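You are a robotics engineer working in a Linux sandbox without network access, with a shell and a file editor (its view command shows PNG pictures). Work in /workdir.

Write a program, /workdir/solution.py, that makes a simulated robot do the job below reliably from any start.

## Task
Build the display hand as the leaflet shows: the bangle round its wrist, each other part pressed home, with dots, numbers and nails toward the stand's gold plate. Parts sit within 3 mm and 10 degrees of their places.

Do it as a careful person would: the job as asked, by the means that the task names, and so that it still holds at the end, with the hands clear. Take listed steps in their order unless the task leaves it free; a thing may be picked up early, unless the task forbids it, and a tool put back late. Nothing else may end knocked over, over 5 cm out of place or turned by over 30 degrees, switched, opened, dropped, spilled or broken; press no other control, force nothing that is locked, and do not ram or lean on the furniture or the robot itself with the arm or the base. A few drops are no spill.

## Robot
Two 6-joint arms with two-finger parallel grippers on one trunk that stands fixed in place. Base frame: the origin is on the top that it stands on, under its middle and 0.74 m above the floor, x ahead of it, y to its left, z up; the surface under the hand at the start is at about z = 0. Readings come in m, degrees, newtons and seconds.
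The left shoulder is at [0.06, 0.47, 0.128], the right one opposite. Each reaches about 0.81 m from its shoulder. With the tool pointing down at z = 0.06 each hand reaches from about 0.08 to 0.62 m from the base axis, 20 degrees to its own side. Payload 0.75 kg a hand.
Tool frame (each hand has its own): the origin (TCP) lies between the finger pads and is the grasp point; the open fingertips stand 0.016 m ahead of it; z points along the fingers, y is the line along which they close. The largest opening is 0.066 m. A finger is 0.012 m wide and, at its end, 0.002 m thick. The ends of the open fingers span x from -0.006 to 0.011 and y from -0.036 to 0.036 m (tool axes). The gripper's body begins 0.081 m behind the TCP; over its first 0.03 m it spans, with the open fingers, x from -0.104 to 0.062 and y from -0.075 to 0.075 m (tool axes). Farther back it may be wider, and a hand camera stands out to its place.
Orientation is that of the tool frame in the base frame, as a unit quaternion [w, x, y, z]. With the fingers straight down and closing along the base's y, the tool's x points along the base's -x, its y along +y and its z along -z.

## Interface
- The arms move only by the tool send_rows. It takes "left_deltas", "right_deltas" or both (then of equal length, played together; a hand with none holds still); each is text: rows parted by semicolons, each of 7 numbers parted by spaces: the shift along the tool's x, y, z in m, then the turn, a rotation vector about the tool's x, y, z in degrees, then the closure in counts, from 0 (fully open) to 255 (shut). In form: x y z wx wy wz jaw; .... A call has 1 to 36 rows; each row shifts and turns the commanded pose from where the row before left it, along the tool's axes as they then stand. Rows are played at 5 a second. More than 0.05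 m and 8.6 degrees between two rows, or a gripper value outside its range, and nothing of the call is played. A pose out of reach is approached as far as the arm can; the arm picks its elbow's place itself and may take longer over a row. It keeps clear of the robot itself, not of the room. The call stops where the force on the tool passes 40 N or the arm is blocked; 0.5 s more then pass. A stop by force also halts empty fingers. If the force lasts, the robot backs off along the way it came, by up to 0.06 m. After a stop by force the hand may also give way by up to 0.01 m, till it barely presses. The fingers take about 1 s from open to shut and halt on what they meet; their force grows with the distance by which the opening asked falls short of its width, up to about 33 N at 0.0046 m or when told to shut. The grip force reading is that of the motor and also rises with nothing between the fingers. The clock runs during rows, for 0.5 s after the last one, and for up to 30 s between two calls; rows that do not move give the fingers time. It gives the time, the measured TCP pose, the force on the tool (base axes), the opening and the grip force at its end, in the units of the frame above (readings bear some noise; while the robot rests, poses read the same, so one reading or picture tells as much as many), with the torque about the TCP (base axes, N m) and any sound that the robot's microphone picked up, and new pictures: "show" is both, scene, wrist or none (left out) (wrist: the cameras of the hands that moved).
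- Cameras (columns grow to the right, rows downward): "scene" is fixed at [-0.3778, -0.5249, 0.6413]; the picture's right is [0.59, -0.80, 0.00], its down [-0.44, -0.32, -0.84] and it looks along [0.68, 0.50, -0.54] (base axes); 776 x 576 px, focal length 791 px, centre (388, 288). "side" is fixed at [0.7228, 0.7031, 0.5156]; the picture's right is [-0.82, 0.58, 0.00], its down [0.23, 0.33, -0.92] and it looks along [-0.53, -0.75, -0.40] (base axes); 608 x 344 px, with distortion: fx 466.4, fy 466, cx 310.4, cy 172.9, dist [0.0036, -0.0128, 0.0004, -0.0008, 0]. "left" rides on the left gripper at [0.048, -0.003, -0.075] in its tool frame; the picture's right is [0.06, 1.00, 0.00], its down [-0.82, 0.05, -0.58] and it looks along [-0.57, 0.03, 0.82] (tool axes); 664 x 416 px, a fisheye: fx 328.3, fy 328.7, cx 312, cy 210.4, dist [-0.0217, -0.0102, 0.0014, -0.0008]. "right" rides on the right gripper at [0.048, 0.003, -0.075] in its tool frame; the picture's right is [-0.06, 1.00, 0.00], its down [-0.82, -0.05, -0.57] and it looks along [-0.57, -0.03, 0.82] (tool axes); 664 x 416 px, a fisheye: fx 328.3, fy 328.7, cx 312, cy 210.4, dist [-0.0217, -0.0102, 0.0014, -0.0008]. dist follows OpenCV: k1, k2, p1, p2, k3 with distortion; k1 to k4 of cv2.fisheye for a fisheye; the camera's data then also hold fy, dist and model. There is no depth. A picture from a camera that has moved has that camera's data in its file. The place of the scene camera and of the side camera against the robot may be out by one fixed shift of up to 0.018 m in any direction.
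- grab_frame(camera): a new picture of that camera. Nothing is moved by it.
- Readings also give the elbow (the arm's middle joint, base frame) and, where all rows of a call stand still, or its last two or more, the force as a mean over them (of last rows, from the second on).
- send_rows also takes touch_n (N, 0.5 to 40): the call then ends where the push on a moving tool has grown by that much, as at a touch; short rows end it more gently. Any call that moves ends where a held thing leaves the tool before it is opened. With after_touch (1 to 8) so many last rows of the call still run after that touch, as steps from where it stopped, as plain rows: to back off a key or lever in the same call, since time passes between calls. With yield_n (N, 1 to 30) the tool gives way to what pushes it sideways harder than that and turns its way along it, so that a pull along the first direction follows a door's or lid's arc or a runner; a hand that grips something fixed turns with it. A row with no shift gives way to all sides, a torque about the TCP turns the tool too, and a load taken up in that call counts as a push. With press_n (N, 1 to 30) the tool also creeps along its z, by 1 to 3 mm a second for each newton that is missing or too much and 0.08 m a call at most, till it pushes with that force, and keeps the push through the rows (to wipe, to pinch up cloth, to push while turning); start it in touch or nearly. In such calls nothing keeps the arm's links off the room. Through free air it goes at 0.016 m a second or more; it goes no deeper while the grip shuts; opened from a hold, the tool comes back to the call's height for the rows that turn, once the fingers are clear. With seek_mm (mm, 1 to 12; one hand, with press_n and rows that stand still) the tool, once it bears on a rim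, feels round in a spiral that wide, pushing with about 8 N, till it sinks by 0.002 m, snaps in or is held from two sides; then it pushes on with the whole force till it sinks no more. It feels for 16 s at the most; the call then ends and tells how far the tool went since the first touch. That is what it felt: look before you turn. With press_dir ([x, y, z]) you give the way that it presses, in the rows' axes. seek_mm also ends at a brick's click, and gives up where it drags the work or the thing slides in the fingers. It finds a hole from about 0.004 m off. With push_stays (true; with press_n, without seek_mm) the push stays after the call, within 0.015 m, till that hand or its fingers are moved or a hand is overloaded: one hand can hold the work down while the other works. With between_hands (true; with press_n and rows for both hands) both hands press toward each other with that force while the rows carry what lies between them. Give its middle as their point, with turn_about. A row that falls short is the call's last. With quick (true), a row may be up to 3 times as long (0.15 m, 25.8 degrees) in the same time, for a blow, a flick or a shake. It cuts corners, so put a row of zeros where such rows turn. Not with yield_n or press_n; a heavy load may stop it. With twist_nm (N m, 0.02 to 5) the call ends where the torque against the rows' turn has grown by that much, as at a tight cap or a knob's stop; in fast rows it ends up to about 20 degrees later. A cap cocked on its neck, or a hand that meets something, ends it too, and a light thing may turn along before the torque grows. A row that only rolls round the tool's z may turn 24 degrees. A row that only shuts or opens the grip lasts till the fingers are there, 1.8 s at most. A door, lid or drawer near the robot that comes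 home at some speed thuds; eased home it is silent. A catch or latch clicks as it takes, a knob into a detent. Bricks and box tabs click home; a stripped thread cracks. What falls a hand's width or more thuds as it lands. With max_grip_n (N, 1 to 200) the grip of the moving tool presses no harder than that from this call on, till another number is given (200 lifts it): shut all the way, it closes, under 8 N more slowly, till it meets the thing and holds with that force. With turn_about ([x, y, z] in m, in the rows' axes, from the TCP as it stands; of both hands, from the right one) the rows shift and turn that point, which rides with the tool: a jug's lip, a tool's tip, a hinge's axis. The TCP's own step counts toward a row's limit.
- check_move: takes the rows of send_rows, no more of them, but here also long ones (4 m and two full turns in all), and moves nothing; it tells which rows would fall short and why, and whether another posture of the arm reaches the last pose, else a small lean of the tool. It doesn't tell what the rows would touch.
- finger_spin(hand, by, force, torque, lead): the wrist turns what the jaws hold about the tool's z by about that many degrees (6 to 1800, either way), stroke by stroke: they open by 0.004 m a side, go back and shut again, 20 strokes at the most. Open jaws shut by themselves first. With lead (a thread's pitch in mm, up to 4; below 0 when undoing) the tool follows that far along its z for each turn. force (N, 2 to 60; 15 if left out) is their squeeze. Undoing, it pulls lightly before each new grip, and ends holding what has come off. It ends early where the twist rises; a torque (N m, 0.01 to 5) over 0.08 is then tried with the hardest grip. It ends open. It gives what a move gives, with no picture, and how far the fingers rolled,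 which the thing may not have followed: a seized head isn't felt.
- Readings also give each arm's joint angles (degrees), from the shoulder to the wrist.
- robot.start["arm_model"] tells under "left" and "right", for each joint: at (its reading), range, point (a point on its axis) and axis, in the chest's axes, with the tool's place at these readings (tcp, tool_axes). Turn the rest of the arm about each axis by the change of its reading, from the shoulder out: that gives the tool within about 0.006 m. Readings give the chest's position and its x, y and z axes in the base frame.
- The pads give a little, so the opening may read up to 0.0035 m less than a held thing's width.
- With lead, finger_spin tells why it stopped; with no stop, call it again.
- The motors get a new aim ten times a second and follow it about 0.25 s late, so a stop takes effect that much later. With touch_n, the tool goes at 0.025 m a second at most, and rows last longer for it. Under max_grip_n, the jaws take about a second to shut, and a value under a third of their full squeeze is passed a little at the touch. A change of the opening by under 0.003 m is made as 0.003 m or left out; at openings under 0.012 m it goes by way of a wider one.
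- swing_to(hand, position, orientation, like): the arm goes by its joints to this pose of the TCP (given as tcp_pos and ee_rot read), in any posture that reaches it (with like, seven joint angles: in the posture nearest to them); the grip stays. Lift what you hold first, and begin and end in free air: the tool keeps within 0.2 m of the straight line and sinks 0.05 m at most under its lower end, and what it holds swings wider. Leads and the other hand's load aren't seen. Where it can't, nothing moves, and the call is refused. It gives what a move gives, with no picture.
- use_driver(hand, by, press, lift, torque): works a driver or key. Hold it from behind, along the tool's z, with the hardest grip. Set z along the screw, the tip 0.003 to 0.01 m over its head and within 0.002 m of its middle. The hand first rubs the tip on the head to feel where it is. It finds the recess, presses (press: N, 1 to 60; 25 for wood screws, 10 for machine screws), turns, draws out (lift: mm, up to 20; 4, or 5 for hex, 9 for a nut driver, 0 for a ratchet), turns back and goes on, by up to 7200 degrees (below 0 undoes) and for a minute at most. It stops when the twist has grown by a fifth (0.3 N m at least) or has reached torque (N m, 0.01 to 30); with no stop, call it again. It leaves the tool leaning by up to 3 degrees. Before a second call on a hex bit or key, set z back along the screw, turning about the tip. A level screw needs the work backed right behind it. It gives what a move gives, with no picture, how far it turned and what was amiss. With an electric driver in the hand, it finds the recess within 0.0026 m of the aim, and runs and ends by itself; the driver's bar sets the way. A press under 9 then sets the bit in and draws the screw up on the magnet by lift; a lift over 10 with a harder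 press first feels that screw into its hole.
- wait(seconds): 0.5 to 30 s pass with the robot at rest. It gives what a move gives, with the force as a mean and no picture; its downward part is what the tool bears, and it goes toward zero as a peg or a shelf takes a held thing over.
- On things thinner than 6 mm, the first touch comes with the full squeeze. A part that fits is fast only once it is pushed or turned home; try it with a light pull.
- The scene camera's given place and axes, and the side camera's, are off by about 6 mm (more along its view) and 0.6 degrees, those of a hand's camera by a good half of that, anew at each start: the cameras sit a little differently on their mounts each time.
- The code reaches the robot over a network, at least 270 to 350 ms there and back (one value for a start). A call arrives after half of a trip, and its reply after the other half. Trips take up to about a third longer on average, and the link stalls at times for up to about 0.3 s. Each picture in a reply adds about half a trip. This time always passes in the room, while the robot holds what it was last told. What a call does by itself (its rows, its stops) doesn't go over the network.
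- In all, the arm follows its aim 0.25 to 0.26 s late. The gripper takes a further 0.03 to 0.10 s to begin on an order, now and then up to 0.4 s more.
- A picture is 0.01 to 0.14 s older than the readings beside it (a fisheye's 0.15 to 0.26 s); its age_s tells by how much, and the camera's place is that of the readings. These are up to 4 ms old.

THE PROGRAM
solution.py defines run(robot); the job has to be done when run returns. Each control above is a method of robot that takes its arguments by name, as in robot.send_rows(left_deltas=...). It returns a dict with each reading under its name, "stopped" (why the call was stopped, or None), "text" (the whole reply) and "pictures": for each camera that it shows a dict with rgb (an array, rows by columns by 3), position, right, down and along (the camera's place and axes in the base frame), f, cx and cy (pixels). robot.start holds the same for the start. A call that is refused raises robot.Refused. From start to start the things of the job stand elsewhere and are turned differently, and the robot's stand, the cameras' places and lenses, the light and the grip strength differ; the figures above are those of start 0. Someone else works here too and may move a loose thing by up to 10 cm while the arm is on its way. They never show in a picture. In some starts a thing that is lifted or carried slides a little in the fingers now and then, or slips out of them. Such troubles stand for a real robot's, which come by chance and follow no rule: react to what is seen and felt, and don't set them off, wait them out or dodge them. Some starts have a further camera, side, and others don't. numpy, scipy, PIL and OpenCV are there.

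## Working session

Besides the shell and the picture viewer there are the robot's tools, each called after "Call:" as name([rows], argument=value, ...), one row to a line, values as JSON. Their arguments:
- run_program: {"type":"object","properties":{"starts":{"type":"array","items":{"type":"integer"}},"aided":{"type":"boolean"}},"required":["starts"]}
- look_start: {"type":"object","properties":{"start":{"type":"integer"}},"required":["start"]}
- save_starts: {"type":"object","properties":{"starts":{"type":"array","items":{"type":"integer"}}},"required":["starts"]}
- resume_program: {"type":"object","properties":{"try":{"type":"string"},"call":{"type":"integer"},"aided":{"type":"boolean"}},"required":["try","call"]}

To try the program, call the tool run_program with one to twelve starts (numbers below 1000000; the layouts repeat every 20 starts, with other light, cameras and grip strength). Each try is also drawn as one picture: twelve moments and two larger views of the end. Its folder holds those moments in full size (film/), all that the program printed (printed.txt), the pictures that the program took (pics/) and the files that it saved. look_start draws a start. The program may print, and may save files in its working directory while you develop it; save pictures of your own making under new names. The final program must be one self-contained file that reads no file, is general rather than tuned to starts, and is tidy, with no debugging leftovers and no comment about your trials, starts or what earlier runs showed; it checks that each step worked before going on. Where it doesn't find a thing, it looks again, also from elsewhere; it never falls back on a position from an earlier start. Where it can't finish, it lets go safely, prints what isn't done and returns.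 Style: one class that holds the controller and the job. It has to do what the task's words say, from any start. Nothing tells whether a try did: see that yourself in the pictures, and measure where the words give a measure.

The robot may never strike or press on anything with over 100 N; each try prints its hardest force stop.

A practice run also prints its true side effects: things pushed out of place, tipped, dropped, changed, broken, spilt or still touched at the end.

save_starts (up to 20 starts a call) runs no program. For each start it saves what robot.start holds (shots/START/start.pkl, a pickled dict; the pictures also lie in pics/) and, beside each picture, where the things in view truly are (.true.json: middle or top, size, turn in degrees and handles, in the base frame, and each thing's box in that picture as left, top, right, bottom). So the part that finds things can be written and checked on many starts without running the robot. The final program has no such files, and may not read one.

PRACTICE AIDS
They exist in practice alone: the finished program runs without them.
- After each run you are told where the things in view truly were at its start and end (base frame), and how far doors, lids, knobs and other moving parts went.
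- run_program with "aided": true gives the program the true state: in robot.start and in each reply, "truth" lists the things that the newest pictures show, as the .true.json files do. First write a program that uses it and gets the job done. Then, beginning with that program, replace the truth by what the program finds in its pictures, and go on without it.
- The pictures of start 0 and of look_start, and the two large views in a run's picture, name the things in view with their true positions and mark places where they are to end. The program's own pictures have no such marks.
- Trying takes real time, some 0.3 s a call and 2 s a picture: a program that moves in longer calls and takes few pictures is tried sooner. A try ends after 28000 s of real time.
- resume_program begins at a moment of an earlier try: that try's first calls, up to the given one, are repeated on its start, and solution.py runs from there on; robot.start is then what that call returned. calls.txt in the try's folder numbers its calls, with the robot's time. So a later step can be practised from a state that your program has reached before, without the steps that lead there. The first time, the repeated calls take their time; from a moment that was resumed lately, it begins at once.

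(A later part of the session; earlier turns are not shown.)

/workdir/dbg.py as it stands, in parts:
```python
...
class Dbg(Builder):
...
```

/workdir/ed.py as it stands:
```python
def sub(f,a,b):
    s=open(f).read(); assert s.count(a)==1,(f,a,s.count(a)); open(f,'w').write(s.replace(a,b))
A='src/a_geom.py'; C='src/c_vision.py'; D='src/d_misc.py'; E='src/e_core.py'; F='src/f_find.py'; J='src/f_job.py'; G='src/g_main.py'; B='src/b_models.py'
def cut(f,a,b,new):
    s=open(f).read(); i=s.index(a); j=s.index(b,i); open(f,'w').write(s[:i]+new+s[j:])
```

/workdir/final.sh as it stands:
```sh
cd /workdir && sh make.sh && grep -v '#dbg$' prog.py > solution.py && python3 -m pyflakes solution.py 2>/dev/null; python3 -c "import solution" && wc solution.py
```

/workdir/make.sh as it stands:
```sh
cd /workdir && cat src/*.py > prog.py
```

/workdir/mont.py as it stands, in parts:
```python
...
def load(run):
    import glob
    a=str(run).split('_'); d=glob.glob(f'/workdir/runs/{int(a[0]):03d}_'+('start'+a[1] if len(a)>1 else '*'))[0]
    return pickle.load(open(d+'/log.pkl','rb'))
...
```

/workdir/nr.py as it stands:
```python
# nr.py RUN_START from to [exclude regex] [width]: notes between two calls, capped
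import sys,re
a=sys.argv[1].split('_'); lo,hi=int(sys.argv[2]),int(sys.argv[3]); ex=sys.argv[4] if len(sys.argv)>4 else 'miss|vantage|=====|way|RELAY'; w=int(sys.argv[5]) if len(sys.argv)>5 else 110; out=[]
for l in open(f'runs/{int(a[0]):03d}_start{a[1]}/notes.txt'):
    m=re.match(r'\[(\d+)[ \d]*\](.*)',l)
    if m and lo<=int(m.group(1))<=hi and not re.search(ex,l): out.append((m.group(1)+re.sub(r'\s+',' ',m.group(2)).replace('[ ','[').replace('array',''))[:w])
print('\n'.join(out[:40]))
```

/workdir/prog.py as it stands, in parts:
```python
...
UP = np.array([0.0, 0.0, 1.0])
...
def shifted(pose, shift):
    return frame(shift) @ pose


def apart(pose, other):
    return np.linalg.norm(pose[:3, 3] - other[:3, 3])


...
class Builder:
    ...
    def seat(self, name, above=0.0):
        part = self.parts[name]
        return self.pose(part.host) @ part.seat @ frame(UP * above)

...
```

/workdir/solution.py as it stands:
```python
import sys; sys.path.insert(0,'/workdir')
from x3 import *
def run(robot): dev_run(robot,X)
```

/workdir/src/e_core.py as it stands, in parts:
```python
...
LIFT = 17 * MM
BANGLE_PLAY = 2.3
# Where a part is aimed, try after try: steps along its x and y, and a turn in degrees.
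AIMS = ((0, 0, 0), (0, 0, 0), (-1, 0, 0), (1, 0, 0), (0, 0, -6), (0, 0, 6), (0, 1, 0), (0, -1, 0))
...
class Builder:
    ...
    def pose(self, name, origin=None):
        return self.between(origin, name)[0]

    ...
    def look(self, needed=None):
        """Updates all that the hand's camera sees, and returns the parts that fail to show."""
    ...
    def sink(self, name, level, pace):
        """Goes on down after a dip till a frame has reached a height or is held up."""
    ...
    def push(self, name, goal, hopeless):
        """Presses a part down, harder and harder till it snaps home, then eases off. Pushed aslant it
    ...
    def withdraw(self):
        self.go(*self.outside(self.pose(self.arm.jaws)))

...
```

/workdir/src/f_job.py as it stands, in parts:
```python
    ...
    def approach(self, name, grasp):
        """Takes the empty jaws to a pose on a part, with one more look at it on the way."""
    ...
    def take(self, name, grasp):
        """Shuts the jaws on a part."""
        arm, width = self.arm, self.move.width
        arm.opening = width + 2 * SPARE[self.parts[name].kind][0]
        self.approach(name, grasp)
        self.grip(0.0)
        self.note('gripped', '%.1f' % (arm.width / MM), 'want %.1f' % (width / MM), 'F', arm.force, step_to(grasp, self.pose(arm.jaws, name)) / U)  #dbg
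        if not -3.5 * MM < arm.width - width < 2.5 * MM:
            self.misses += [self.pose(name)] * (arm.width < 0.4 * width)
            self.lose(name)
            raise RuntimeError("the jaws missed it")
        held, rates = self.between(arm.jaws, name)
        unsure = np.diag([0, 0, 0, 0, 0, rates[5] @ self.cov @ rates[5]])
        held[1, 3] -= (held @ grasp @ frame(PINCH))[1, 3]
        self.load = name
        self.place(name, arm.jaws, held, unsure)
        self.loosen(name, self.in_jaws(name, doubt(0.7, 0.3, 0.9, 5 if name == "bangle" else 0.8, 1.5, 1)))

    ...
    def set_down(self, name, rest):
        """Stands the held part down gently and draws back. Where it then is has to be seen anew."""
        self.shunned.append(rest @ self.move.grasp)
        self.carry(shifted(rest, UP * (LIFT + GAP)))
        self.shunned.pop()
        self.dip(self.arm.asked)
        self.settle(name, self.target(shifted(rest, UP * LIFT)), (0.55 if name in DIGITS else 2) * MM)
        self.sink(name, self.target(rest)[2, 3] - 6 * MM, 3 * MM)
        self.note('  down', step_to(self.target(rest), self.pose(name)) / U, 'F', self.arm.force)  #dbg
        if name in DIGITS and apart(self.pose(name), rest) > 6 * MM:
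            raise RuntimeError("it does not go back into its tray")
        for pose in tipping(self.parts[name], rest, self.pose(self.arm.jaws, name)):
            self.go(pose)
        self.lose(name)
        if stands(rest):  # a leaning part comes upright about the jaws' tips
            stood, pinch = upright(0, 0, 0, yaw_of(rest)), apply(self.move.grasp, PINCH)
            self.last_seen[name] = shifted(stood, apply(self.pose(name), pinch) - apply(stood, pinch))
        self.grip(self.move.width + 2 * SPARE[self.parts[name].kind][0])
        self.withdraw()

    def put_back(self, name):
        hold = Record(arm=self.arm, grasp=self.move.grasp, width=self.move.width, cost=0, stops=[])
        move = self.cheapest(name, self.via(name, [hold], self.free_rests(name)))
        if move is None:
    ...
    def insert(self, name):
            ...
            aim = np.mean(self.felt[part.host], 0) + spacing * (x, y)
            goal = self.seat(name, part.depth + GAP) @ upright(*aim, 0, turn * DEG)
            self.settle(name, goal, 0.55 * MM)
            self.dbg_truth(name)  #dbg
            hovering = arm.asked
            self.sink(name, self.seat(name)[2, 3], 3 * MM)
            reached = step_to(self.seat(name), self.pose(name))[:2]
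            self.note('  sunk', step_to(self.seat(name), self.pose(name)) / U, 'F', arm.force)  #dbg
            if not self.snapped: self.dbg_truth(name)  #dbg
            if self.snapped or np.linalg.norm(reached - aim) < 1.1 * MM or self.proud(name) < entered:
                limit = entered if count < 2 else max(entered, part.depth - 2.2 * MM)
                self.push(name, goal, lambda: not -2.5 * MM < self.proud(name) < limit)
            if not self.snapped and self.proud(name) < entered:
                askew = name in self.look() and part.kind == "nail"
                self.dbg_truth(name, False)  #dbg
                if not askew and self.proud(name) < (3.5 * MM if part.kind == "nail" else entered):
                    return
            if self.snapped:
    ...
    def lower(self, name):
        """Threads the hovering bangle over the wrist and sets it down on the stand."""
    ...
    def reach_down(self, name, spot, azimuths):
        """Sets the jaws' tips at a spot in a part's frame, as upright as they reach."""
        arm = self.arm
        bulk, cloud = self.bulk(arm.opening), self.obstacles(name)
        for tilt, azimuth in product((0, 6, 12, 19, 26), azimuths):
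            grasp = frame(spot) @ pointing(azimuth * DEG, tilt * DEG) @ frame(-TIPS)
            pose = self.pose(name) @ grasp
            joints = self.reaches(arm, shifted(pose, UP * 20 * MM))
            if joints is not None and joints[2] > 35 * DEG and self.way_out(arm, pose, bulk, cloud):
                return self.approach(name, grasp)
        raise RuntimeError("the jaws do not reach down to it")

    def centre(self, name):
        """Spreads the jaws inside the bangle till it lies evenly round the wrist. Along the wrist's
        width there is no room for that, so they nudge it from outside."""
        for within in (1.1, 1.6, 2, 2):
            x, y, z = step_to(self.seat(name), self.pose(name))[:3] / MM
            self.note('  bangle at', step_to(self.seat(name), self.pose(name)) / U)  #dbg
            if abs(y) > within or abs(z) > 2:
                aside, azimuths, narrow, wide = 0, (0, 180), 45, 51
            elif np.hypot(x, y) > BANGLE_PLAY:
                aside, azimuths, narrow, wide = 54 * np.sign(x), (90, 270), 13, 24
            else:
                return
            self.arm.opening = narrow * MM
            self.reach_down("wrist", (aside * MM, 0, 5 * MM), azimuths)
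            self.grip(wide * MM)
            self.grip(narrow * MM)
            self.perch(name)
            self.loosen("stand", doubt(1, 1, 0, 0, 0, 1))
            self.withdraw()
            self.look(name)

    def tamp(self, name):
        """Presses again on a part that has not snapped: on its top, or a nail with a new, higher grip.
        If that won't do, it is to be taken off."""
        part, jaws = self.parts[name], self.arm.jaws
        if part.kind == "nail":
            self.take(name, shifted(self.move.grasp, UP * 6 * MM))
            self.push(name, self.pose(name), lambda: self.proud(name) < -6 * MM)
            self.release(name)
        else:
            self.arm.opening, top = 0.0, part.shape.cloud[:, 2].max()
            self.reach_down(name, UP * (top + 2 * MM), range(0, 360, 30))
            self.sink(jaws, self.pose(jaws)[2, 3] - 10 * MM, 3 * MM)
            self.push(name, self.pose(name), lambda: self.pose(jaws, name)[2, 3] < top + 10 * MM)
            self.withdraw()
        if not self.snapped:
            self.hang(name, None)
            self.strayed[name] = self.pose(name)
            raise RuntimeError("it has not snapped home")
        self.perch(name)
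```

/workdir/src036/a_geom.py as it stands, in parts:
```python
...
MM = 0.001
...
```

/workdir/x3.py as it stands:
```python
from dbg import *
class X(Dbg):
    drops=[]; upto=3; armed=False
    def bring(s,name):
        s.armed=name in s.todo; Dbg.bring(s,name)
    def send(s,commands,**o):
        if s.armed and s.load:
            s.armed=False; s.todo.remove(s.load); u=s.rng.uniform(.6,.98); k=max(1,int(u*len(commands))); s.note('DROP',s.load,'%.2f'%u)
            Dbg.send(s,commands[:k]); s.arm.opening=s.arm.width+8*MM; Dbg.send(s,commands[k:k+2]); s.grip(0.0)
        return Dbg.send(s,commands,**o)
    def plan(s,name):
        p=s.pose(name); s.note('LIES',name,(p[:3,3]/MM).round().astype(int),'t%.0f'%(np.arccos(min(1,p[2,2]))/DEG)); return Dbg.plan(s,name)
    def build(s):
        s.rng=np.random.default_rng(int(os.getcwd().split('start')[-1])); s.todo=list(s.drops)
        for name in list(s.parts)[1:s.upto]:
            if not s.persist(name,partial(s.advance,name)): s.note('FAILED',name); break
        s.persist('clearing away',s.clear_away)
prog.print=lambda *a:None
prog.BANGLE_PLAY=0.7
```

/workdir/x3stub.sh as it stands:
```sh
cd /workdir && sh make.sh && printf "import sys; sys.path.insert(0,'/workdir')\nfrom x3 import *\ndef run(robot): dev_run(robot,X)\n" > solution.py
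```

Call:
run_program(starts=[908,902,901,1311])

```text
start 908: the program ran to its end; ended at 291 s after 157 calls; force stops 0; side effects: none; picture: runs/037_start908/film.png
truly, at the start (base frame, m): hand stand middle [0.189, -0.05, 0.017], turned -24.0 degrees; jade bangle middle [0.225, 0.244, 0.01], turned -89.0 degrees; wrist piece middle [0.227, 0.144, 0.032], turned -89.0 degrees; palm piece middle [0.331, 0.198, 0.046], turned -89.0 degrees; thumb piece middle [0.311, -0.338, 0.031], turned -85.0 degrees; index finger piece middle [0.3, -0.227, 0.038], turned -85.0 degrees; middle finger piece middle [0.315, -0.374, 0.044], turned -85.0 degrees; ring finger piece middle [0.304, -0.264, 0.041], turned -85.0 degrees; little finger piece middle [0.308, -0.301, 0.033], turned -85.0 degrees; red nail tip middle [0.214, -0.273, 0.021], turned -85.0 degrees; pink nail tip middle [0.224, -0.383, 0.021], turned -85.0 degrees; gold nail tip middle [0.21, -0.236, 0.021], turned -85.0 degrees; purple nail tip middle [0.217, -0.309, 0.021], turned -85.0 degrees; teal nail tip middle [0.221, -0.346, 0.021], turned -85.0 degrees; pink staff t-shirt middle [0.434, 0.446, 0.049], its own corners (two of the hem, then the upper outer ends) [[0.558, 0.451, 0.013], [0.423, 0.449, 0.005], [0.535, 0.521, 0.005], [0.508, 0.384, 0.005]], the middle of its top edge [0.297, 0.476, 0.006], 12% lying open; shirt basket middle [0.425, 0.45, 0.035], turned -90.0 degrees
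truly, at the end (base frame, m): hand stand middle [0.189, -0.05, 0.017], turned -24.0 degrees; jade bangle middle [0.189, -0.05, 0.024], turned -56.0 degrees; wrist piece middle [0.19, -0.049, 0.046], turned -24.0 degrees; palm piece middle [0.33, 0.198, 0.046], turned -89.0 degrees; thumb piece middle [0.311, -0.338, 0.031], turned -85.0 degrees; index finger piece middle [0.3, -0.227, 0.038], turned -85.0 degrees; middle finger piece middle [0.315, -0.374, 0.044], turned -85.0 degrees; ring finger piece middle [0.304, -0.264, 0.041], turned -85.0 degrees; little finger piece middle [0.308, -0.301, 0.033], turned -85.0 degrees; red nail tip middle [0.214, -0.273, 0.021], turned -85.0 degrees; pink nail tip middle [0.224, -0.383, 0.021], turned -85.0 degrees; gold nail tip middle [0.21, -0.236, 0.021], turned -85.0 degrees; purple nail tip middle [0.217, -0.309, 0.021], turned -85.0 degrees; teal nail tip middle [0.221, -0.346, 0.021], turned -85.0 degrees; white finger tray middle [0.258, -0.306, 0.009], turned -85.0 degrees; grey hand part tray middle [0.27, 0.197, 0.006], turned -89.0 degrees

start 902: the program ran to its end; ended at 273 s after 138 calls; force stops 0; side effects: none; picture: runs/037_start902/film.png
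truly, at the start (base frame, m): hand stand middle [0.151, 0.002, 0.017], turned -5.0 degrees; jade bangle middle [0.19, 0.317, 0.01], turned -96.0 degrees; wrist piece middle [0.179, 0.218, 0.032], turned -96.0 degrees; palm piece middle [0.289, 0.258, 0.046], turned -96.0 degrees; thumb piece middle [0.283, -0.275, 0.031], turned -87.0 degrees; index finger piece middle [0.278, -0.164, 0.038], turned -87.0 degrees; middle finger piece middle [0.285, -0.312, 0.044], turned -87.0 degrees; ring finger piece middle [0.28, -0.201, 0.041], turned -87.0 degrees; little finger piece middle [0.282, -0.238, 0.033], turned -87.0 degrees; red nail tip middle [0.189, -0.205, 0.021], turned -87.0 degrees; pink nail tip middle [0.195, -0.316, 0.021], turned -87.0 degrees; gold nail tip middle [0.188, -0.168, 0.021], turned -87.0 degrees; purple nail tip middle [0.191, -0.242, 0.021], turned -87.0 degrees; teal nail tip middle [0.193, -0.279, 0.021], turned -87.0 degrees; display hand leaflet middle [0.485, -0.222, 0.133], turned -87.0 degrees; white finger tray middle [0.232, -0.24, 0.009], turned -87.0 degrees
truly, at the end (base frame, m): hand stand middle [0.151, 0.002, 0.017], turned -5.0 degrees; jade bangle middle [0.151, 0.002, 0.024], turned 75.0 degrees; wrist piece middle [0.151, 0.003, 0.046], turned -5.0 degrees; palm piece middle [0.289, 0.258, 0.046], turned -96.0 degrees; thumb piece middle [0.283, -0.275, 0.031], turned -87.0 degrees; index finger piece middle [0.278, -0.164, 0.038], turned -87.0 degrees; middle finger piece middle [0.285, -0.312, 0.044], turned -87.0 degrees; ring finger piece middle [0.28, -0.201, 0.041], turned -87.0 degrees; little finger piece middle [0.282, -0.238, 0.033], turned -87.0 degrees; red nail tip middle [0.189, -0.205, 0.021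], turned -87.0 degrees; pink nail tip middle [0.195, -0.316, 0.021], turned -87.0 degrees; gold nail tip middle [0.188, -0.168, 0.021], turned -87.0 degrees; purple nail tip middle [0.191, -0.242, 0.021], turned -87.0 degrees; teal nail tip middle [0.193, -0.279, 0.021], turned -87.0 degrees; grey hand part tray middle [0.23, 0.265, 0.006], turned -96.0 degrees; white finger tray middle [0.232, -0.24, 0.009], turned -87.0 degrees

start 901: the program ran to its end; ended at 279 s after 154 calls; force stops 0; side effects: none; picture: runs/037_start901/film.png
truly, at the start (base frame, m): hand stand middle [0.264, -0.015, 0.017], turned -160.0 degrees; jade bangle middle [0.22, 0.286, 0.01], turned -80.0 degrees; wrist piece middle [0.236, 0.187, 0.032], turned -80.0 degrees; palm piece middle [0.331, 0.256, 0.046], turned -80.0 degrees; thumb piece middle [0.336, -0.267, 0.031], turned -77.0 degrees; index finger piece middle [0.312, -0.158, 0.038], turned -77.0 degrees; middle finger piece middle [0.344, -0.303, 0.044], turned -77.0 degrees; ring finger piece middle [0.32, -0.195, 0.041], turned -77.0 degrees; little finger piece middle [0.328, -0.231, 0.033], turned -77.0 degrees; red nail tip middle [0.232, -0.214, 0.021], turned -77.0 degrees; pink nail tip middle [0.256, -0.323, 0.021], turned -77.0 degrees; gold nail tip middle [0.224, -0.178, 0.021], turned -77.0 degrees; purple nail tip middle [0.24, -0.25, 0.021], turned -77.0 degrees; teal nail tip middle [0.248, -0.287, 0.021], turned -77.0 degrees; white finger tray middle [0.279, -0.242, 0.009], turned -77.0 degrees; display hand leaflet middle [0.572, -0.15, 0.133], turned -86.0 degrees
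truly, at the end (base frame, m): hand stand middle [0.264, -0.015, 0.017], turned -160.0 degrees; jade bangle middle [0.264, -0.015, 0.024], turned 9.0 degrees; wrist piece middle [0.265, -0.016, 0.046], turned -159.0 degrees; palm piece middle [0.331, 0.256, 0.046], turned -80.0 degrees; thumb piece middle [0.336, -0.267, 0.031], turned -77.0 degrees; index finger piece middle [0.312, -0.158, 0.038], turned -77.0 degrees; middle finger piece middle [0.344, -0.303, 0.044], turned -77.0 degrees; ring finger piece middle [0.32, -0.195, 0.041], turned -77.0 degrees; little finger piece middle [0.328, -0.231, 0.033], turned -77.0 degrees; red nail tip middle [0.232, -0.214, 0.021], turned -77.0 degrees; pink nail tip middle [0.256, -0.323, 0.021], turned -77.0 degrees; gold nail tip middle [0.224, -0.178, 0.021], turned -77.0 degrees; purple nail tip middle [0.24, -0.25, 0.021], turned -77.0 degrees; teal nail tip middle [0.248, -0.287, 0.021], turned -77.0 degrees; white finger tray middle [0.279, -0.242, 0.009], turned -77.0 degrees; grey hand part tray middle [0.272, 0.246, 0.006], turned -80.0 degrees

start 1311: the program ran to its end; ended at 246 s after 129 calls; force stops 0; side effects: none; picture: runs/037_start1311/film.png
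truly, at the start (base frame, m): hand stand middle [0.31, -0.058, 0.017], turned 62.0 degrees; jade bangle middle [0.297, 0.257, 0.01], turned -107.0 degrees; wrist piece middle [0.268, 0.161, 0.032], turned -107.0 degrees; palm piece middle [0.383, 0.18, 0.046], turned -107.0 degrees; thumb piece middle [0.379, -0.324, 0.031], turned -82.0 degrees; index finger piece middle [0.364, -0.214, 0.038], turned -82.0 degrees; middle finger piece middle [0.384, -0.361, 0.044], turned -82.0 degrees; ring finger piece middle [0.369, -0.251, 0.041], turned -82.0 degrees; little finger piece middle [0.374, -0.288, 0.033], turned -82.0 degrees; red nail tip middle [0.279, -0.264, 0.021], turned -82.0 degrees; pink nail tip middle [0.294, -0.373, 0.021], turned -82.0 degrees; gold nail tip middle [0.274, -0.227, 0.021], turned -82.0 degrees; purple nail tip middle [0.284, -0.3, 0.021], turned -82.0 degrees; teal nail tip middle [0.289, -0.337, 0.021], turned -82.0 degrees; grey hand part tray middle [0.326, 0.198, 0.006], turned -107.0 degrees; white finger tray middle [0.324, -0.295, 0.009], turned -82.0 degrees
truly, at the end (base frame, m): hand stand middle [0.31, -0.058, 0.017], turned 62.0 degrees; jade bangle middle [0.309, -0.058, 0.024], turned 137.0 degrees; wrist piece middle [0.309, -0.058, 0.046], turned 62.0 degrees; palm piece middle [0.383, 0.18, 0.046], turned -107.0 degrees; thumb piece middle [0.379, -0.324, 0.031], turned -82.0 degrees; index finger piece middle [0.364, -0.214, 0.038], turned -82.0 degrees; middle finger piece middle [0.384, -0.361, 0.044], turned -82.0 degrees; ring finger piece middle [0.369, -0.251, 0.041], turned -82.0 degrees; little finger piece middle [0.374, -0.288, 0.033], turned -82.0 degrees; red nail tip middle [0.279, -0.264,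 0.021], turned -82.0 degrees; pink nail tip middle [0.294, -0.373, 0.021], turned -82.0 degrees; gold nail tip middle [0.274, -0.227, 0.021], turned -82.0 degrees; purple nail tip middle [0.284, -0.3, 0.021], turned -82.0 degrees; teal nail tip middle [0.289, -0.337, 0.021], turned -82.0 degrees; white finger tray middle [0.324, -0.295, 0.009], turned -82.0 degrees; grey hand part tray middle [0.326, 0.198, 0.006], turned -107.0 degrees
```

```bash
cd /workdir && for d in runs/037*; do echo $d; grep -hE "bangle at|TROUBLE" $d/notes.txt | tr -s ' '; done
```

```text
runs/037_start1311
[127 239] bangle at [-0.4 0.4 -0.2 0.6 0.2 0. ]
runs/037_start901
[99 186] bangle at [ 0.8 -1. -0.1 0.2 -1.2 -0. ]
[112 211] bangle at [ 1.1 -1.1 0.6 -0.8 -0.9 -0.1]
[126 234] bangle at [ 1.1 -1.1 0.7 -0.9 -0.8 -0. ]
[140 256] bangle at [ 1.1 -1. 0.6 -0.7 -0.8 -0.1]
runs/037_start902
[69 137] TROUBLE bangle the bangle is not where it was
[121 234] bangle at [ 0.5 -1.8 -0.1 0.3 -0.6 -0.2]
[136 267] bangle at [-0.4 -0.6 0.8 0.8 1.8 0. ]
runs/037_start908
[104 200] bangle at [-1.1 -0.7 -0. 0. 0.8 0.1]
[117 224] bangle at [-1.1 -1.2 0. -0. 1.2 -0.1]
[130 244] bangle at [-0.9 -1. -0.3 0.4 1.1 -0.1]
[142 262] bangle at [-1.1 -1.1 0.1 0.2 1.3 0.1]
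```

```bash
cd /workdir && python3 - <<'E'
from ed import *
sub('x3.py',"prog.BANGLE_PLAY=0.7\n","")
sub('x3.py',"    def build(s):","""    def lower(s,name):
        p=s.parts[name]; old=p.seat; p.seat=shifted(old,(-3*MM*(s.upto==3),0,0)); Dbg.lower(s,name); p.seat=old
    def build(s):""")
sub(E,"BANGLE_PLAY = 2.3\n","")
sub(J,"BANGLE_PLAY","2.3")
E
sh x3stub.sh
```

```text
(no output)
```

Call:
run_program(starts=[1302,1304,1312])

```text
start 1302: the program ran to its end; ended at 265 s after 128 calls; force stops 0; side effects: none; picture: runs/038_start1302/film.png
truly, at the start (base frame, m): hand stand middle [0.151, 0.002, 0.017], turned -5.0 degrees; jade bangle middle [0.19, 0.317, 0.01], turned -96.0 degrees; wrist piece middle [0.179, 0.218, 0.032], turned -96.0 degrees; palm piece middle [0.289, 0.258, 0.046], turned -96.0 degrees; thumb piece middle [0.283, -0.275, 0.031], turned -87.0 degrees; index finger piece middle [0.278, -0.164, 0.038], turned -87.0 degrees; middle finger piece middle [0.285, -0.312, 0.044], turned -87.0 degrees; ring finger piece middle [0.28, -0.201, 0.041], turned -87.0 degrees; little finger piece middle [0.282, -0.238, 0.033], turned -87.0 degrees; red nail tip middle [0.189, -0.205, 0.021], turned -87.0 degrees; pink nail tip middle [0.195, -0.316, 0.021], turned -87.0 degrees; gold nail tip middle [0.188, -0.168, 0.021], turned -87.0 degrees; purple nail tip middle [0.191, -0.242, 0.021], turned -87.0 degrees; teal nail tip middle [0.193, -0.279, 0.021], turned -87.0 degrees; display hand leaflet middle [0.485, -0.222, 0.133], turned -87.0 degrees; white finger tray middle [0.232, -0.24, 0.009], turned -87.0 degrees
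truly, at the end (base frame, m): hand stand middle [0.151, 0.002, 0.017], turned -5.0 degrees; jade bangle middle [0.149, 0.002, 0.024], turned 73.0 degrees; wrist piece middle [0.151, 0.003, 0.046], turned -5.0 degrees; palm piece middle [0.289, 0.258, 0.046], turned -96.0 degrees; thumb piece middle [0.283, -0.275, 0.031], turned -87.0 degrees; index finger piece middle [0.278, -0.164, 0.038], turned -87.0 degrees; middle finger piece middle [0.285, -0.312, 0.044], turned -87.0 degrees; ring finger piece middle [0.28, -0.201, 0.041], turned -87.0 degrees; little finger piece middle [0.282, -0.238, 0.033], turned -87.0 degrees; red nail tip middle [0.189, -0.205, 0.021], turned -87.0 degrees; pink nail tip middle [0.195, -0.316, 0.021], turned -87.0 degrees; gold nail tip middle [0.188, -0.168, 0.021], turned -87.0 degrees; purple nail tip middle [0.191, -0.242, 0.021], turned -87.0 degrees; teal nail tip middle [0.193, -0.279, 0.021], turned -87.0 degrees; grey hand part tray middle [0.229, 0.265, 0.006], turned -96.0 degrees; white finger tray middle [0.232, -0.24, 0.009], turned -87.0 degrees

start 1304: the program ran to its end; ended at 209 s after 106 calls; force stops 0; side effects: none; picture: runs/038_start1304/film.png
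truly, at the start (base frame, m): hand stand middle [0.285, 0.019, 0.017], turned 87.0 degrees; jade bangle middle [0.28, 0.364, 0.01], turned -86.0 degrees; wrist piece middle [0.288, 0.265, 0.032], turned -86.0 degrees; palm piece middle [0.388, 0.324, 0.046], turned -86.0 degrees; thumb piece middle [0.385, -0.242, 0.031], turned -90.0 degrees; index finger piece middle [0.384, -0.131, 0.038], turned -90.0 degrees; middle finger piece middle [0.386, -0.279, 0.044], turned -90.0 degrees; ring finger piece middle [0.385, -0.168, 0.041], turned -90.0 degrees; little finger piece middle [0.385, -0.205, 0.033], turned -90.0 degrees; red nail tip middle [0.294, -0.168, 0.021], turned -90.0 degrees; pink nail tip middle [0.295, -0.279, 0.021], turned -90.0 degrees; gold nail tip middle [0.294, -0.131, 0.021], turned -90.0 degrees; purple nail tip middle [0.294, -0.205, 0.021], turned -90.0 degrees; teal nail tip middle [0.295, -0.242, 0.021], turned -90.0 degrees; white finger tray middle [0.335, -0.205, 0.009], turned -90.0 degrees; grey hand part tray middle [0.329, 0.32, 0.006], turned -86.0 degrees
truly, at the end (base frame, m): hand stand middle [0.285, 0.019, 0.017], turned 87.0 degrees; jade bangle middle [0.285, 0.017, 0.024], turned 173.0 degrees; wrist piece middle [0.284, 0.019, 0.046], turned 88.0 degrees; palm piece middle [0.388, 0.324, 0.046], turned -86.0 degrees; thumb piece middle [0.385, -0.242, 0.031], turned -90.0 degrees; index finger piece middle [0.384, -0.131, 0.038], turned -90.0 degrees; middle finger piece middle [0.386, -0.279, 0.044], turned -90.0 degrees; ring finger piece middle [0.385, -0.168, 0.041], turned -90.0 degrees; little finger piece middle [0.385, -0.205, 0.033], turned -90.0 degrees; red nail tip middle [0.294, -0.168, 0.021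], turned -90.0 degrees; pink nail tip middle [0.295, -0.279, 0.021], turned -90.0 degrees; gold nail tip middle [0.294, -0.131, 0.021], turned -90.0 degrees; purple nail tip middle [0.294, -0.205, 0.021], turned -90.0 degrees; teal nail tip middle [0.295, -0.242, 0.021], turned -90.0 degrees; grey hand part tray middle [0.329, 0.32, 0.006], turned -86.0 degrees; white finger tray middle [0.335, -0.205, 0.009], turned -90.0 degrees

start 1312: the program ran to its end; ended at 267 s after 142 calls; force stops 0; side effects: none; picture: runs/038_start1312/film.png
truly, at the start (base frame, m): hand stand middle [0.263, 0.051, 0.017], turned -16.0 degrees; jade bangle middle [0.224, 0.336, 0.01], turned -80.0 degrees; wrist piece middle [0.242, 0.237, 0.032], turned -80.0 degrees; palm piece middle [0.336, 0.307, 0.046], turned -80.0 degrees; thumb piece middle [0.33, -0.243, 0.031], turned -85.0 degrees; index finger piece middle [0.32, -0.132, 0.038], turned -85.0 degrees; middle finger piece middle [0.333, -0.28, 0.044], turned -85.0 degrees; ring finger piece middle [0.323, -0.169, 0.041], turned -85.0 degrees; little finger piece middle [0.326, -0.206, 0.033], turned -85.0 degrees; red nail tip middle [0.233, -0.177, 0.021], turned -85.0 degrees; pink nail tip middle [0.243, -0.288, 0.021], turned -85.0 degrees; gold nail tip middle [0.229, -0.14, 0.021], turned -85.0 degrees; purple nail tip middle [0.236, -0.214, 0.021], turned -85.0 degrees; teal nail tip middle [0.239, -0.251, 0.021], turned -85.0 degrees; display hand leaflet middle [0.525, -0.175, 0.133], turned -92.0 degrees; white finger tray middle [0.276, -0.21, 0.009], turned -85.0 degrees
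truly, at the end (base frame, m): hand stand middle [0.263, 0.051, 0.017], turned -16.0 degrees; jade bangle middle [0.261, 0.051, 0.024], turned 84.0 degrees; wrist piece middle [0.263, 0.052, 0.046], turned -16.0 degrees; palm piece middle [0.336, 0.307, 0.046], turned -80.0 degrees; thumb piece middle [0.33, -0.243, 0.031], turned -85.0 degrees; index finger piece middle [0.32, -0.132, 0.038], turned -85.0 degrees; middle finger piece middle [0.333, -0.28, 0.044], turned -85.0 degrees; ring finger piece middle [0.323, -0.169, 0.041], turned -85.0 degrees; little finger piece middle [0.326, -0.206, 0.033], turned -85.0 degrees; red nail tip middle [0.233, -0.177, 0.021], turned -85.0 degrees; pink nail tip middle [0.243, -0.288, 0.021], turned -85.0 degrees; gold nail tip middle [0.229, -0.14, 0.021], turned -85.0 degrees; purple nail tip middle [0.236, -0.214, 0.021], turned -85.0 degrees; teal nail tip middle [0.239, -0.251, 0.021], turned -85.0 degrees; grey hand part tray middle [0.277, 0.297, 0.006], turned -80.0 degrees; white finger tray middle [0.276, -0.21, 0.009], turned -85.0 degrees
```

```bash
cd /workdir && for d in runs/038*; do echo $d; grep -hE "bangle at|TROUBLE" $d/notes.txt | tr -s ' '; done
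```

```text
runs/038_start1302
[110 223] bangle at [-0.1 1.5 0.5 0.8 -0.9 -0.1]
[126 259] bangle at [-2. -0.7 0.8 0.4 1.4 0.2]
runs/038_start1304
[104 202] bangle at [-2.2 -0.6 -0.3 -0.6 0. 0.1]
runs/038_start1312
[100 192] bangle at [-2.2 -0.9 0. -0.1 1.2 0.1]
[114 219] bangle at [-2.3 -1.3 0.2 0.1 -1.2 0. ]
[127 239] bangle at [-2.2 -1.4 0.2 0.2 -1.2 -0. ]
[140 259] bangle at [-1.4 -1.2 -0. 0.9 1.2 -0.1]
```

```bash
cd /workdir && python3 nr.py 38_1312 100 140 'vantage|=====|way|RELAY|scores|miss' 100;  python3 - <<'E'
import pickle
L=pickle.load(open('/workdir/runs/038_start1312/log.pkl','rb'))
print([(i,round(L[i][2].get('left_width',0)*1000,1)) for i in range(108,115)])
E
```

```text
100 look sta 0.92/163/0.3 wri 0.79/157/0.3 ban 0.78/209/2.4
100 seated bangle [-2.2 -0.9 0. -0.1 1.2 0.1] False
100 bangle at [-2.2 -0.9 0. -0.1 1.2 0.1]
103 look sta 0.81/202/0.3 wri 0.81/163/0.5 ban 0.68/194/0.5
110 at [0. 1. 0.6 -0.5 0.4 0.1] q [69.2 21.8 97.3 1. 60.7 140.6]
114 look sta 0.80/218/0.2 wri 0.83/142/0.3 ban 0.76/182/2.8
114 bangle at [-2.3 -1.3 0.2 0.1 -1.2 0. ]
117 look sta 0.80/215/0.3 wri 0.79/164/0.2 ban 0.75/205/0.2
123 at [0.3 0.4 0.5 -0.4 0.1 0.1] q [69.3 22. 96.9 0.7 61. 141.1]
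127 look sta 0.79/216/0.1 wri 0.83/142/0.3 ban 0.77/185/2.7
127 bangle at [-2.2 -1.4 0.2 0.2 -1.2 -0. ]
130 look sta 0.83/207/0.2 wri 0.80/172/0.2 ban 0.74/210/0.2
136 at [-0.1 0.2 -0.1 -0.1 0.3 0.3] q [69.4 21.6 97.3 0.4 60.6 141.1]
140 look sta 0.82/213/0.2 wri 0.83/142/0.1 ban 0.68/186/1.9
140 bangle at [-1.4 -1.2 -0. 0.9 1.2 -0.1]
[(108, 12.0), (109, 12.0), (110, 12.0), (111, 24.1), (112, 13.0), (113, 13.0), (114, 0)]
```

```bash
cd /workdir && python3 - <<'E'
from ed import *
sub(J,"(90, 270), 13, 24","(90, 270), 13, 27")
sub(J,'''as upright as they reach."""''','''as upright as they reach. False if they don't."""''')
sub(J,'''                return self.approach(name, grasp)
        raise RuntimeError("the jaws do not reach down to it")
''','''                self.approach(name, grasp)
                return True
        return False
''')
sub(J,'''            self.reach_down("wrist", (aside * MM, 0, 5 * MM), azimuths)
''','''            if not self.reach_down("wrist", (aside * MM, 0, 5 * MM), azimuths):
                break
''')
sub(J,'''            self.withdraw()
            self.look(name)
''','''            self.withdraw()
            self.look(name)
        if apart(self.seat(name), self.pose(name)) > 3 * MM:
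            print(f"{name}: it lies off the wrist's middle")
''')
cut(J,"            self.reach_down(name, UP * (top","        if not self.snapped:\n            self.hang",'''            if self.reach_down(name, UP * (top + 2 * MM), range(0, 360, 30)):
                self.sink(jaws, self.pose(jaws)[2, 3] - 10 * MM, 3 * MM)
                self.push(name, self.pose(name), lambda: self.pose(jaws, name)[2, 3] < top + 10 * MM)
                self.withdraw()
''')
E
sh final.sh; awk 'length>110' solution.py; grep -n "#" solution.py | grep -v "# ---" | cut -c1-130; sed -n 1,130p src/b_models.py
```

```text
  2054  13173 104288 solution.py
124:STIFFNESS = np.array([43.0, 265.0, 227.0, 14.0, 60.0, 10.0])  # N m per radian
125:LAG_RISING = np.array([0.17, -0.2, 0.1, 0.27, 0.1, 0.3]) * DEG  # command less reading
127:JOINT_ERROR = np.array([1.0, 0.7, 0.7, 3.0, 2.5, 3.0]) * DEG  # of the readings
129:WRIST = np.array([0.0, 0.0, -0.2])  # where its axes meet, in the tool frame
209:# Every part has its origin on its seat, z up, its front toward -y and the thumb's side toward -x.
211:# How an edge shows, going outward: the weight of any change, then of more light, warmth and red.
217:# A finger's length, its radii from foot to top, its nail tip's radius and its socket on the palm.
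225:# Colours as warmth and redness, and the colour of each finger's nail on the leaflet.
229:# On which side of the table each kind of part is looked for first.
348:# The gripper in its tool frame. A jaw's sections: z, then x from and to, y from and to past the opening.
498:CORNER, GRAIN = np.array([-0.1, -0.4, 0.0]), 2 * MM  # of a map of the table
727:    cast = 0.22 if part.kind == "stand" else 0.1  # its gloss takes on the light's colour
831:GAP = 6 * MM  # over a seat's mouth, where a part is lined up; it arrives twice as high
832:# The jaws' play on each side before the grip and after it.
836:# Where a part is aimed, try after try: steps along its x and y, and a turn in degrees.
851:        self.homes = {}  # where the parts were set out
852:        self.strayed = {}  # where parts were when they got lost
853:        self.bounds = np.array([0.35, 0.3, 0.35])  # of the work: ahead, to the left, to the right
854:        self.shunned = []  # poses of the jaws that have led to nothing
855:        self.misses = []  # places where a part was thought to be but could not be had
856:        self.felt = {name: [np.zeros(2)] for name in self.parts}  # how far off a part's seats turned out
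1311:        taller = np.r_[cloud, cloud + UP * 4 * MM]  # going sideways, the arm may sag
1767:            if not self.arm.anchored:  # after a knock its place has to be seen anew
1804:        if stands(rest):  # a leaning part comes upright about the jaws' tips
2004:                self.centre("bangle")  # which a falling palm may have shifted
# ---------------------------------------------------------------- shapes, in mm
# Every part has its origin on its seat, z up, its front toward -y and the thumb's side toward -x.

# How an edge shows, going outward: the weight of any change, then of more light, warmth and red.
CUES = np.array([[1, 0, 0, 0], [0, 1, 0, 0], [0, -1, 0, 0], [0, 0, 1, 0], [0, 0, -1, 0],
                 [0, 0, 0.7, 0.7], [0.5, 0, -0.5, -0.5]])
ANY, DARK, BRIGHT, PALE, WARM, GREEN, SKIN = range(7)
UNSEEN = -1

# A finger's length, its radii from foot to top, its nail tip's radius and its socket on the palm.
DIGITS = {
    "thumb": (30, (9.34, 8.91, 9.18, 8.47), 8.3, (-56, 0, 46)),
    "little": (34, (7.03, 6.74, 6.92, 6.41), 6.33, (31.5, 0, 84)),
    "index": (44, (7.95, 7.64, 7.96, 7.37), 7.22, (-31.5, 0, 84)),
    "ring": (50, (7.78, 7.42, 7.68, 7.06), 6.96, (10.5, 0, 84)),
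    "middle": (57, (8.29, 7.96, 8.17, 7.56), 7.35, (-10.5, 0, 84)),
}
# Colours as warmth and redness, and the colour of each finger's nail on the leaflet.
TINTS = {"black": (0.03, 0.01), "skin": (0.33, 0.05), "jade": (-0.17, -0.55), "red": (0.9, 0.85),
         "pink": (0.25, 0.58), "gold": (0.68, -0.32), "purple": (-0.15, 0.9), "teal": (-0.48, -0.52)}
POLISH = {"thumb": "red", "index": "pink", "middle": "gold", "ring": "purple", "little": "teal"}
# On which side of the table each kind of part is looked for first.
SIDES = {"stand": 0, "wrist": 1, "bangle": 1, "palm": 1, "finger": -1, "nail": -1}


def oval(z, a, b=None, power=2.0, x=0.0, y=0.0, corners=32):
    angle = np.arange(corners) * 2 * np.pi / corners
    circle = np.c_[np.cos(angle), np.sin(angle)]
    flat = np.sign(circle) * np.abs(circle) ** (2 / power) * (a, b or a) + (x, y)
    return np.c_[flat, np.full(corners, z)]


def oblong(z, a, b=None, x=0.0, y=0.0):
    flat = np.array([[1, 1], [-1, 1], [-1, -1], [1, -1]]) * (a, b or a) + (x, y)
    return np.c_[flat, np.full(4, z)]


def hull_of(points, skin=False, floor=0.0):
    planes = ConvexHull(points, qhull_options="QJ").equations
    middle = (points.min(0) + points.max(0)) / 2
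    return Record(planes=planes[np.unique(planes.round(3), axis=0, return_index=True)[1]],
                  corners=points, middle=middle, skin=skin, floor=floor,
                  radius=np.linalg.norm(points - middle, axis=1).max())


def loft(rings, cue, top=UNSEEN, foot=None, closed=False):
    """The mesh edges of a body skinned over a stack of rings; cue tells how its outline shows."""
    rings = np.array(rings, float) * MM
    size = rings.shape[1]
    ahead = np.roll(rings, -1, 1)
    faces = unit(np.cross(ahead[1:] - rings[:-1], rings[1:] - ahead[:-1]))
    lid = np.tile([0.0, 0.0, 1.0], (1, size, 1))
    bands = np.r_[faces[-1:], faces, faces[:1]] if closed else np.r_[-lid, faces, lid]
    start, end, one, other = (np.concatenate(pair).reshape(-1, 3) for pair in (
        (rings, rings[:-1]), (ahead, rings[1:]), (bands[:-1], np.roll(faces, 1, 1)),
        (bands[1:], faces)))
    outline, crease = np.full(len(start), cue), np.full(len(start), UNSEEN)
    outline[:size] = cue if foot is None else foot
    crease[(len(rings) - 1) * size:len(rings) * size] = top
    blocks = [rings[:, np.arange(k, k + 5) % size] for k in range(0, size, 4)] if closed else [rings]
    return Record(start=start, end=end, one=one, other=other, out=one + other, outline=outline,
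                  crease=crease, hulls=[hull_of(block.reshape(-1, 3), cue == SKIN) for block in blocks])


def lines(start, end, out, facing, cue):
    """Edges drawn on a face, seen from the side that it is facing."""
    count = len(start)
    facing = np.tile(np.array(facing, float), (count, 1))
    return Record(start=np.array(start) * MM, end=np.array(end) * MM, one=facing, other=facing,
                  out=np.array(out, float), outline=np.full(count, UNSEEN),
                  crease=np.full(count, cue), hulls=[])


def patch(ring, cue):
    ahead = np.roll(ring, -1, 0)
    return lines(ring, ahead, np.cross(ahead - ring, (0, 0, 1)), (0, 0, 1), cue)


def big_peg(z):
    peg = loft([oblong(z, 10.16, 6.15), oblong(z + 14.3, 10.16, 6.15), oblong(z + 16, 8.9, 5.1)],
               BRIGHT, foot=UNSEEN)
    peg.outline[12:16] = UNSEEN
    return peg


def shape_of(*pieces):
    shape = Record(**{key: np.concatenate([getattr(piece, key) for piece in pieces]) for key in
                      ("start", "end", "one", "other", "out", "outline", "crease")})
    shape.piece = np.concatenate([np.full(len(p.start), i) for i, p in enumerate(pieces)])
    shape.hulls = [(i, hull) for i, piece in enumerate(pieces) for hull in piece.hulls]
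    points = np.concatenate([shape.start + share * (shape.end - shape.start)
                             for share in (0, 0.25, 0.5, 0.75)])
    shape.cloud = points[np.unique((points / (3 * MM)).round(), axis=0, return_index=True)[1]]
    return shape


def stand_shape():
    body = [oval(z, 78.4 - inset, 56 - inset, 2.95, corners=64)
            for z, inset in ((0, 0.8), (15.4, 0), (17, 1.5), (18, 4))]
    return shape_of(loft(body, DARK), big_peg(18), patch(oblong(18.15, 22.5, 5.6, y=-46.8), WARM))


def wrist_shape():
    body = [oval(z, a, b, 2.25, corners=40)
            for z, a, b in ((0, 27.8, 20.95), (20, 25.95, 19.2), (40, 26.2, 19.1))]
    return shape_of(loft(body, SKIN, top=BRIGHT), big_peg(40))


def bangle_shape():
    rings = [oval(6 + 6.1 * np.sin(a), 33.85 + 4.37 * np.cos(a) - 2.49 * np.sin(a) ** 2, corners=40)
             for a in np.linspace(-np.pi, np.pi, 13)]
    return shape_of(loft(rings, GREEN, closed=True))


def palm_shape():
    body = [oval(z, a, b, power, corners=40) for z, a, b, power in (
        (0, 25.7, 19, 2.33), (10, 29.4, 18.8, 2.33), (22, 34.8, 17.7, 2.57), (36, 38.7, 16, 2.81),
        (50, 41.1, 14.35, 2.81), (66, 42, 12.5, 3.8), (84, 42, 10.2, 4.74))]
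    ball = [oval(z, a, b, x=x) for z, a, b, x in (
        (12, 14.2, 14.2, -27.1), (20, 16.5, 15, -35), (28, 17, 14, -43.2), (37, 13.9, 11.9, -52.1),
        (46, 10.3, 10.3, -56))]
    sockets = [patch(oblong(z - 0.4, 3.95, 3.15, x=x), DARK) for *_, (x, _, z) in DIGITS.values()]
    return shape_of(loft(body, SKIN, top=ANY), loft(ball, SKIN, top=ANY), *sockets)


def finger_shape(length, radii):
    body = [oval(length * k / 3, radius) for k, radius in enumerate(radii)]
    upper = [oblong(length + z, 3.2 - inset, 2.35 - inset) for z, inset in ((0, 0), (6.1, 0), (7.6, 0.85))]
    lower = [oblong(-10.7, 3.6, 2.8), oblong(0, 3.7, 2.9)]
    return shape_of(loft(body, SKIN, top=ANY), loft(upper, PALE, foot=UNSEEN), loft(lower, UNSEEN))
```

```bash
cd /workdir && ls v | grep -i -E "leaf|lf" | head; ls pics | head
```

```text
(no output)
```

```bash
cd /workdir && ls runs/033_start800/pics | tail -60 | head -5; grep -n -m3 "TROUBLE" runs/033_start800/notes.txt; grep -E "vantage right \[[45]" runs/033_start800/notes.txt | head -5
```

```text
519_right.json
519_right.png
528_right.json
528_right.png
544_right.json
327:[468 940] TROUBLE index nail the hand met something
331:[476 959] TROUBLE index nail the hand met something
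335:[480 967] TROUBLE index nail the hand met something
```

```bash
cd /workdir && grep -nE "scores \['ind'\]|vantage" runs/033_start800/notes.txt | sed -n 8,22p | cut -c1-90
```

```text
107:[169 332] vantage right [ 270. -250.    0.] 0.34 22 35 0
111:[172 341] vantage right [ 264.  -242.6   37. ] 0.22 42 -14 0
126:[175 346] vantage right [ 172.8 -234.    24. ] 0.22 42 -18 0
138:[178 355] vantage right [ 270. -250.    0.] 0.34 22 35 0
140:[179 355]   scores ['ind'] [[]]
141:[181 359] vantage right [ 330. -180.    0.] 0.34 22 38 0
143:[182 359]   scores ['ind'] [[51, 40]]
145:[184 366] vantage right [ 516.8 -116.4   24. ] 0.22 42 -4 0
146:[185 366]   scores ['ind'] [[]]
147:[187 374] vantage right [ 516.8 -116.4   24. ] 0.22 42 46 0
148:[188 374]   scores ['ind'] [[50]]
149:[190 384] vantage right [ 516.8 -116.4   24. ] 0.22 42 -34 0
150:[191 384]   scores ['ind'] [[]]
151:[194 397] vantage right [ 516.8 -116.4   24. ] 0.22 42 76 0
153:[195 397]   scores ['ind'] [[63]]
```

```bash
cd /workdir && python3 -c "
import cv2,pickle
L=pickle.load(open('runs/033_start800/log.pkl','rb')); im=L[185][2]['pictures']['right']['rgb'][:,:,::-1]
cv2.imwrite('v/m.png',cv2.resize(im,None,fx=1.5,fy=1.5,interpolation=cv2.INTER_CUBIC))
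im=cv2.imread('start0/pics/000_scene.png'); print(im.shape)"
```

```text
(576, 776, 3)
```

View /workdir/v/m.png

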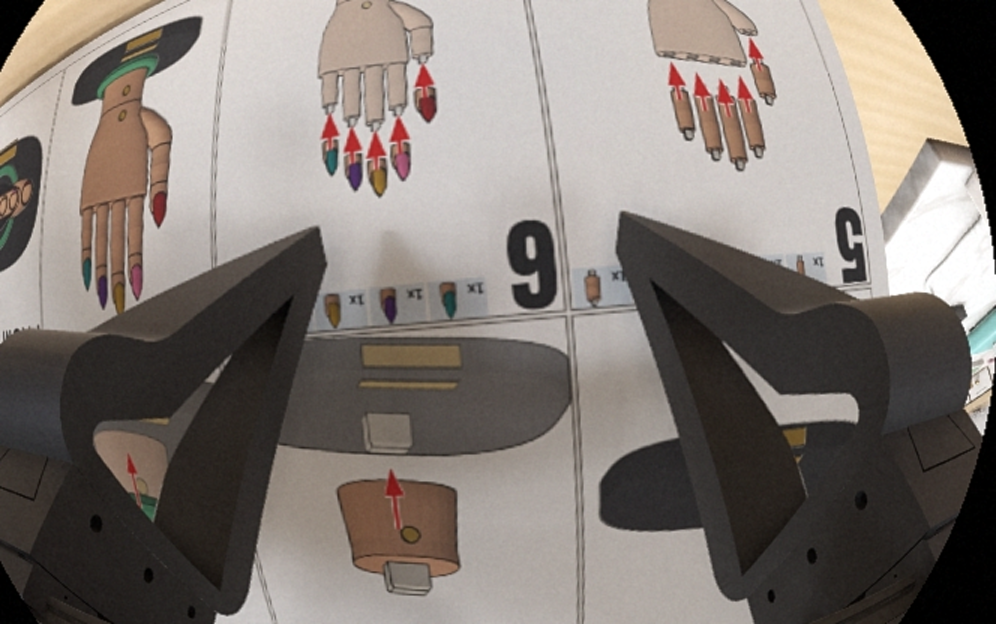

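```bash
cd /workdir && sh final.sh && cp solution.py sol039.py && cp prog.py prog039.py && rm -rf src039 && cp -r src src039 && grep -c -E "dbg|note\(|open\(" solution.py
```

```text
  2054  13173 104288 solution.py
0
```

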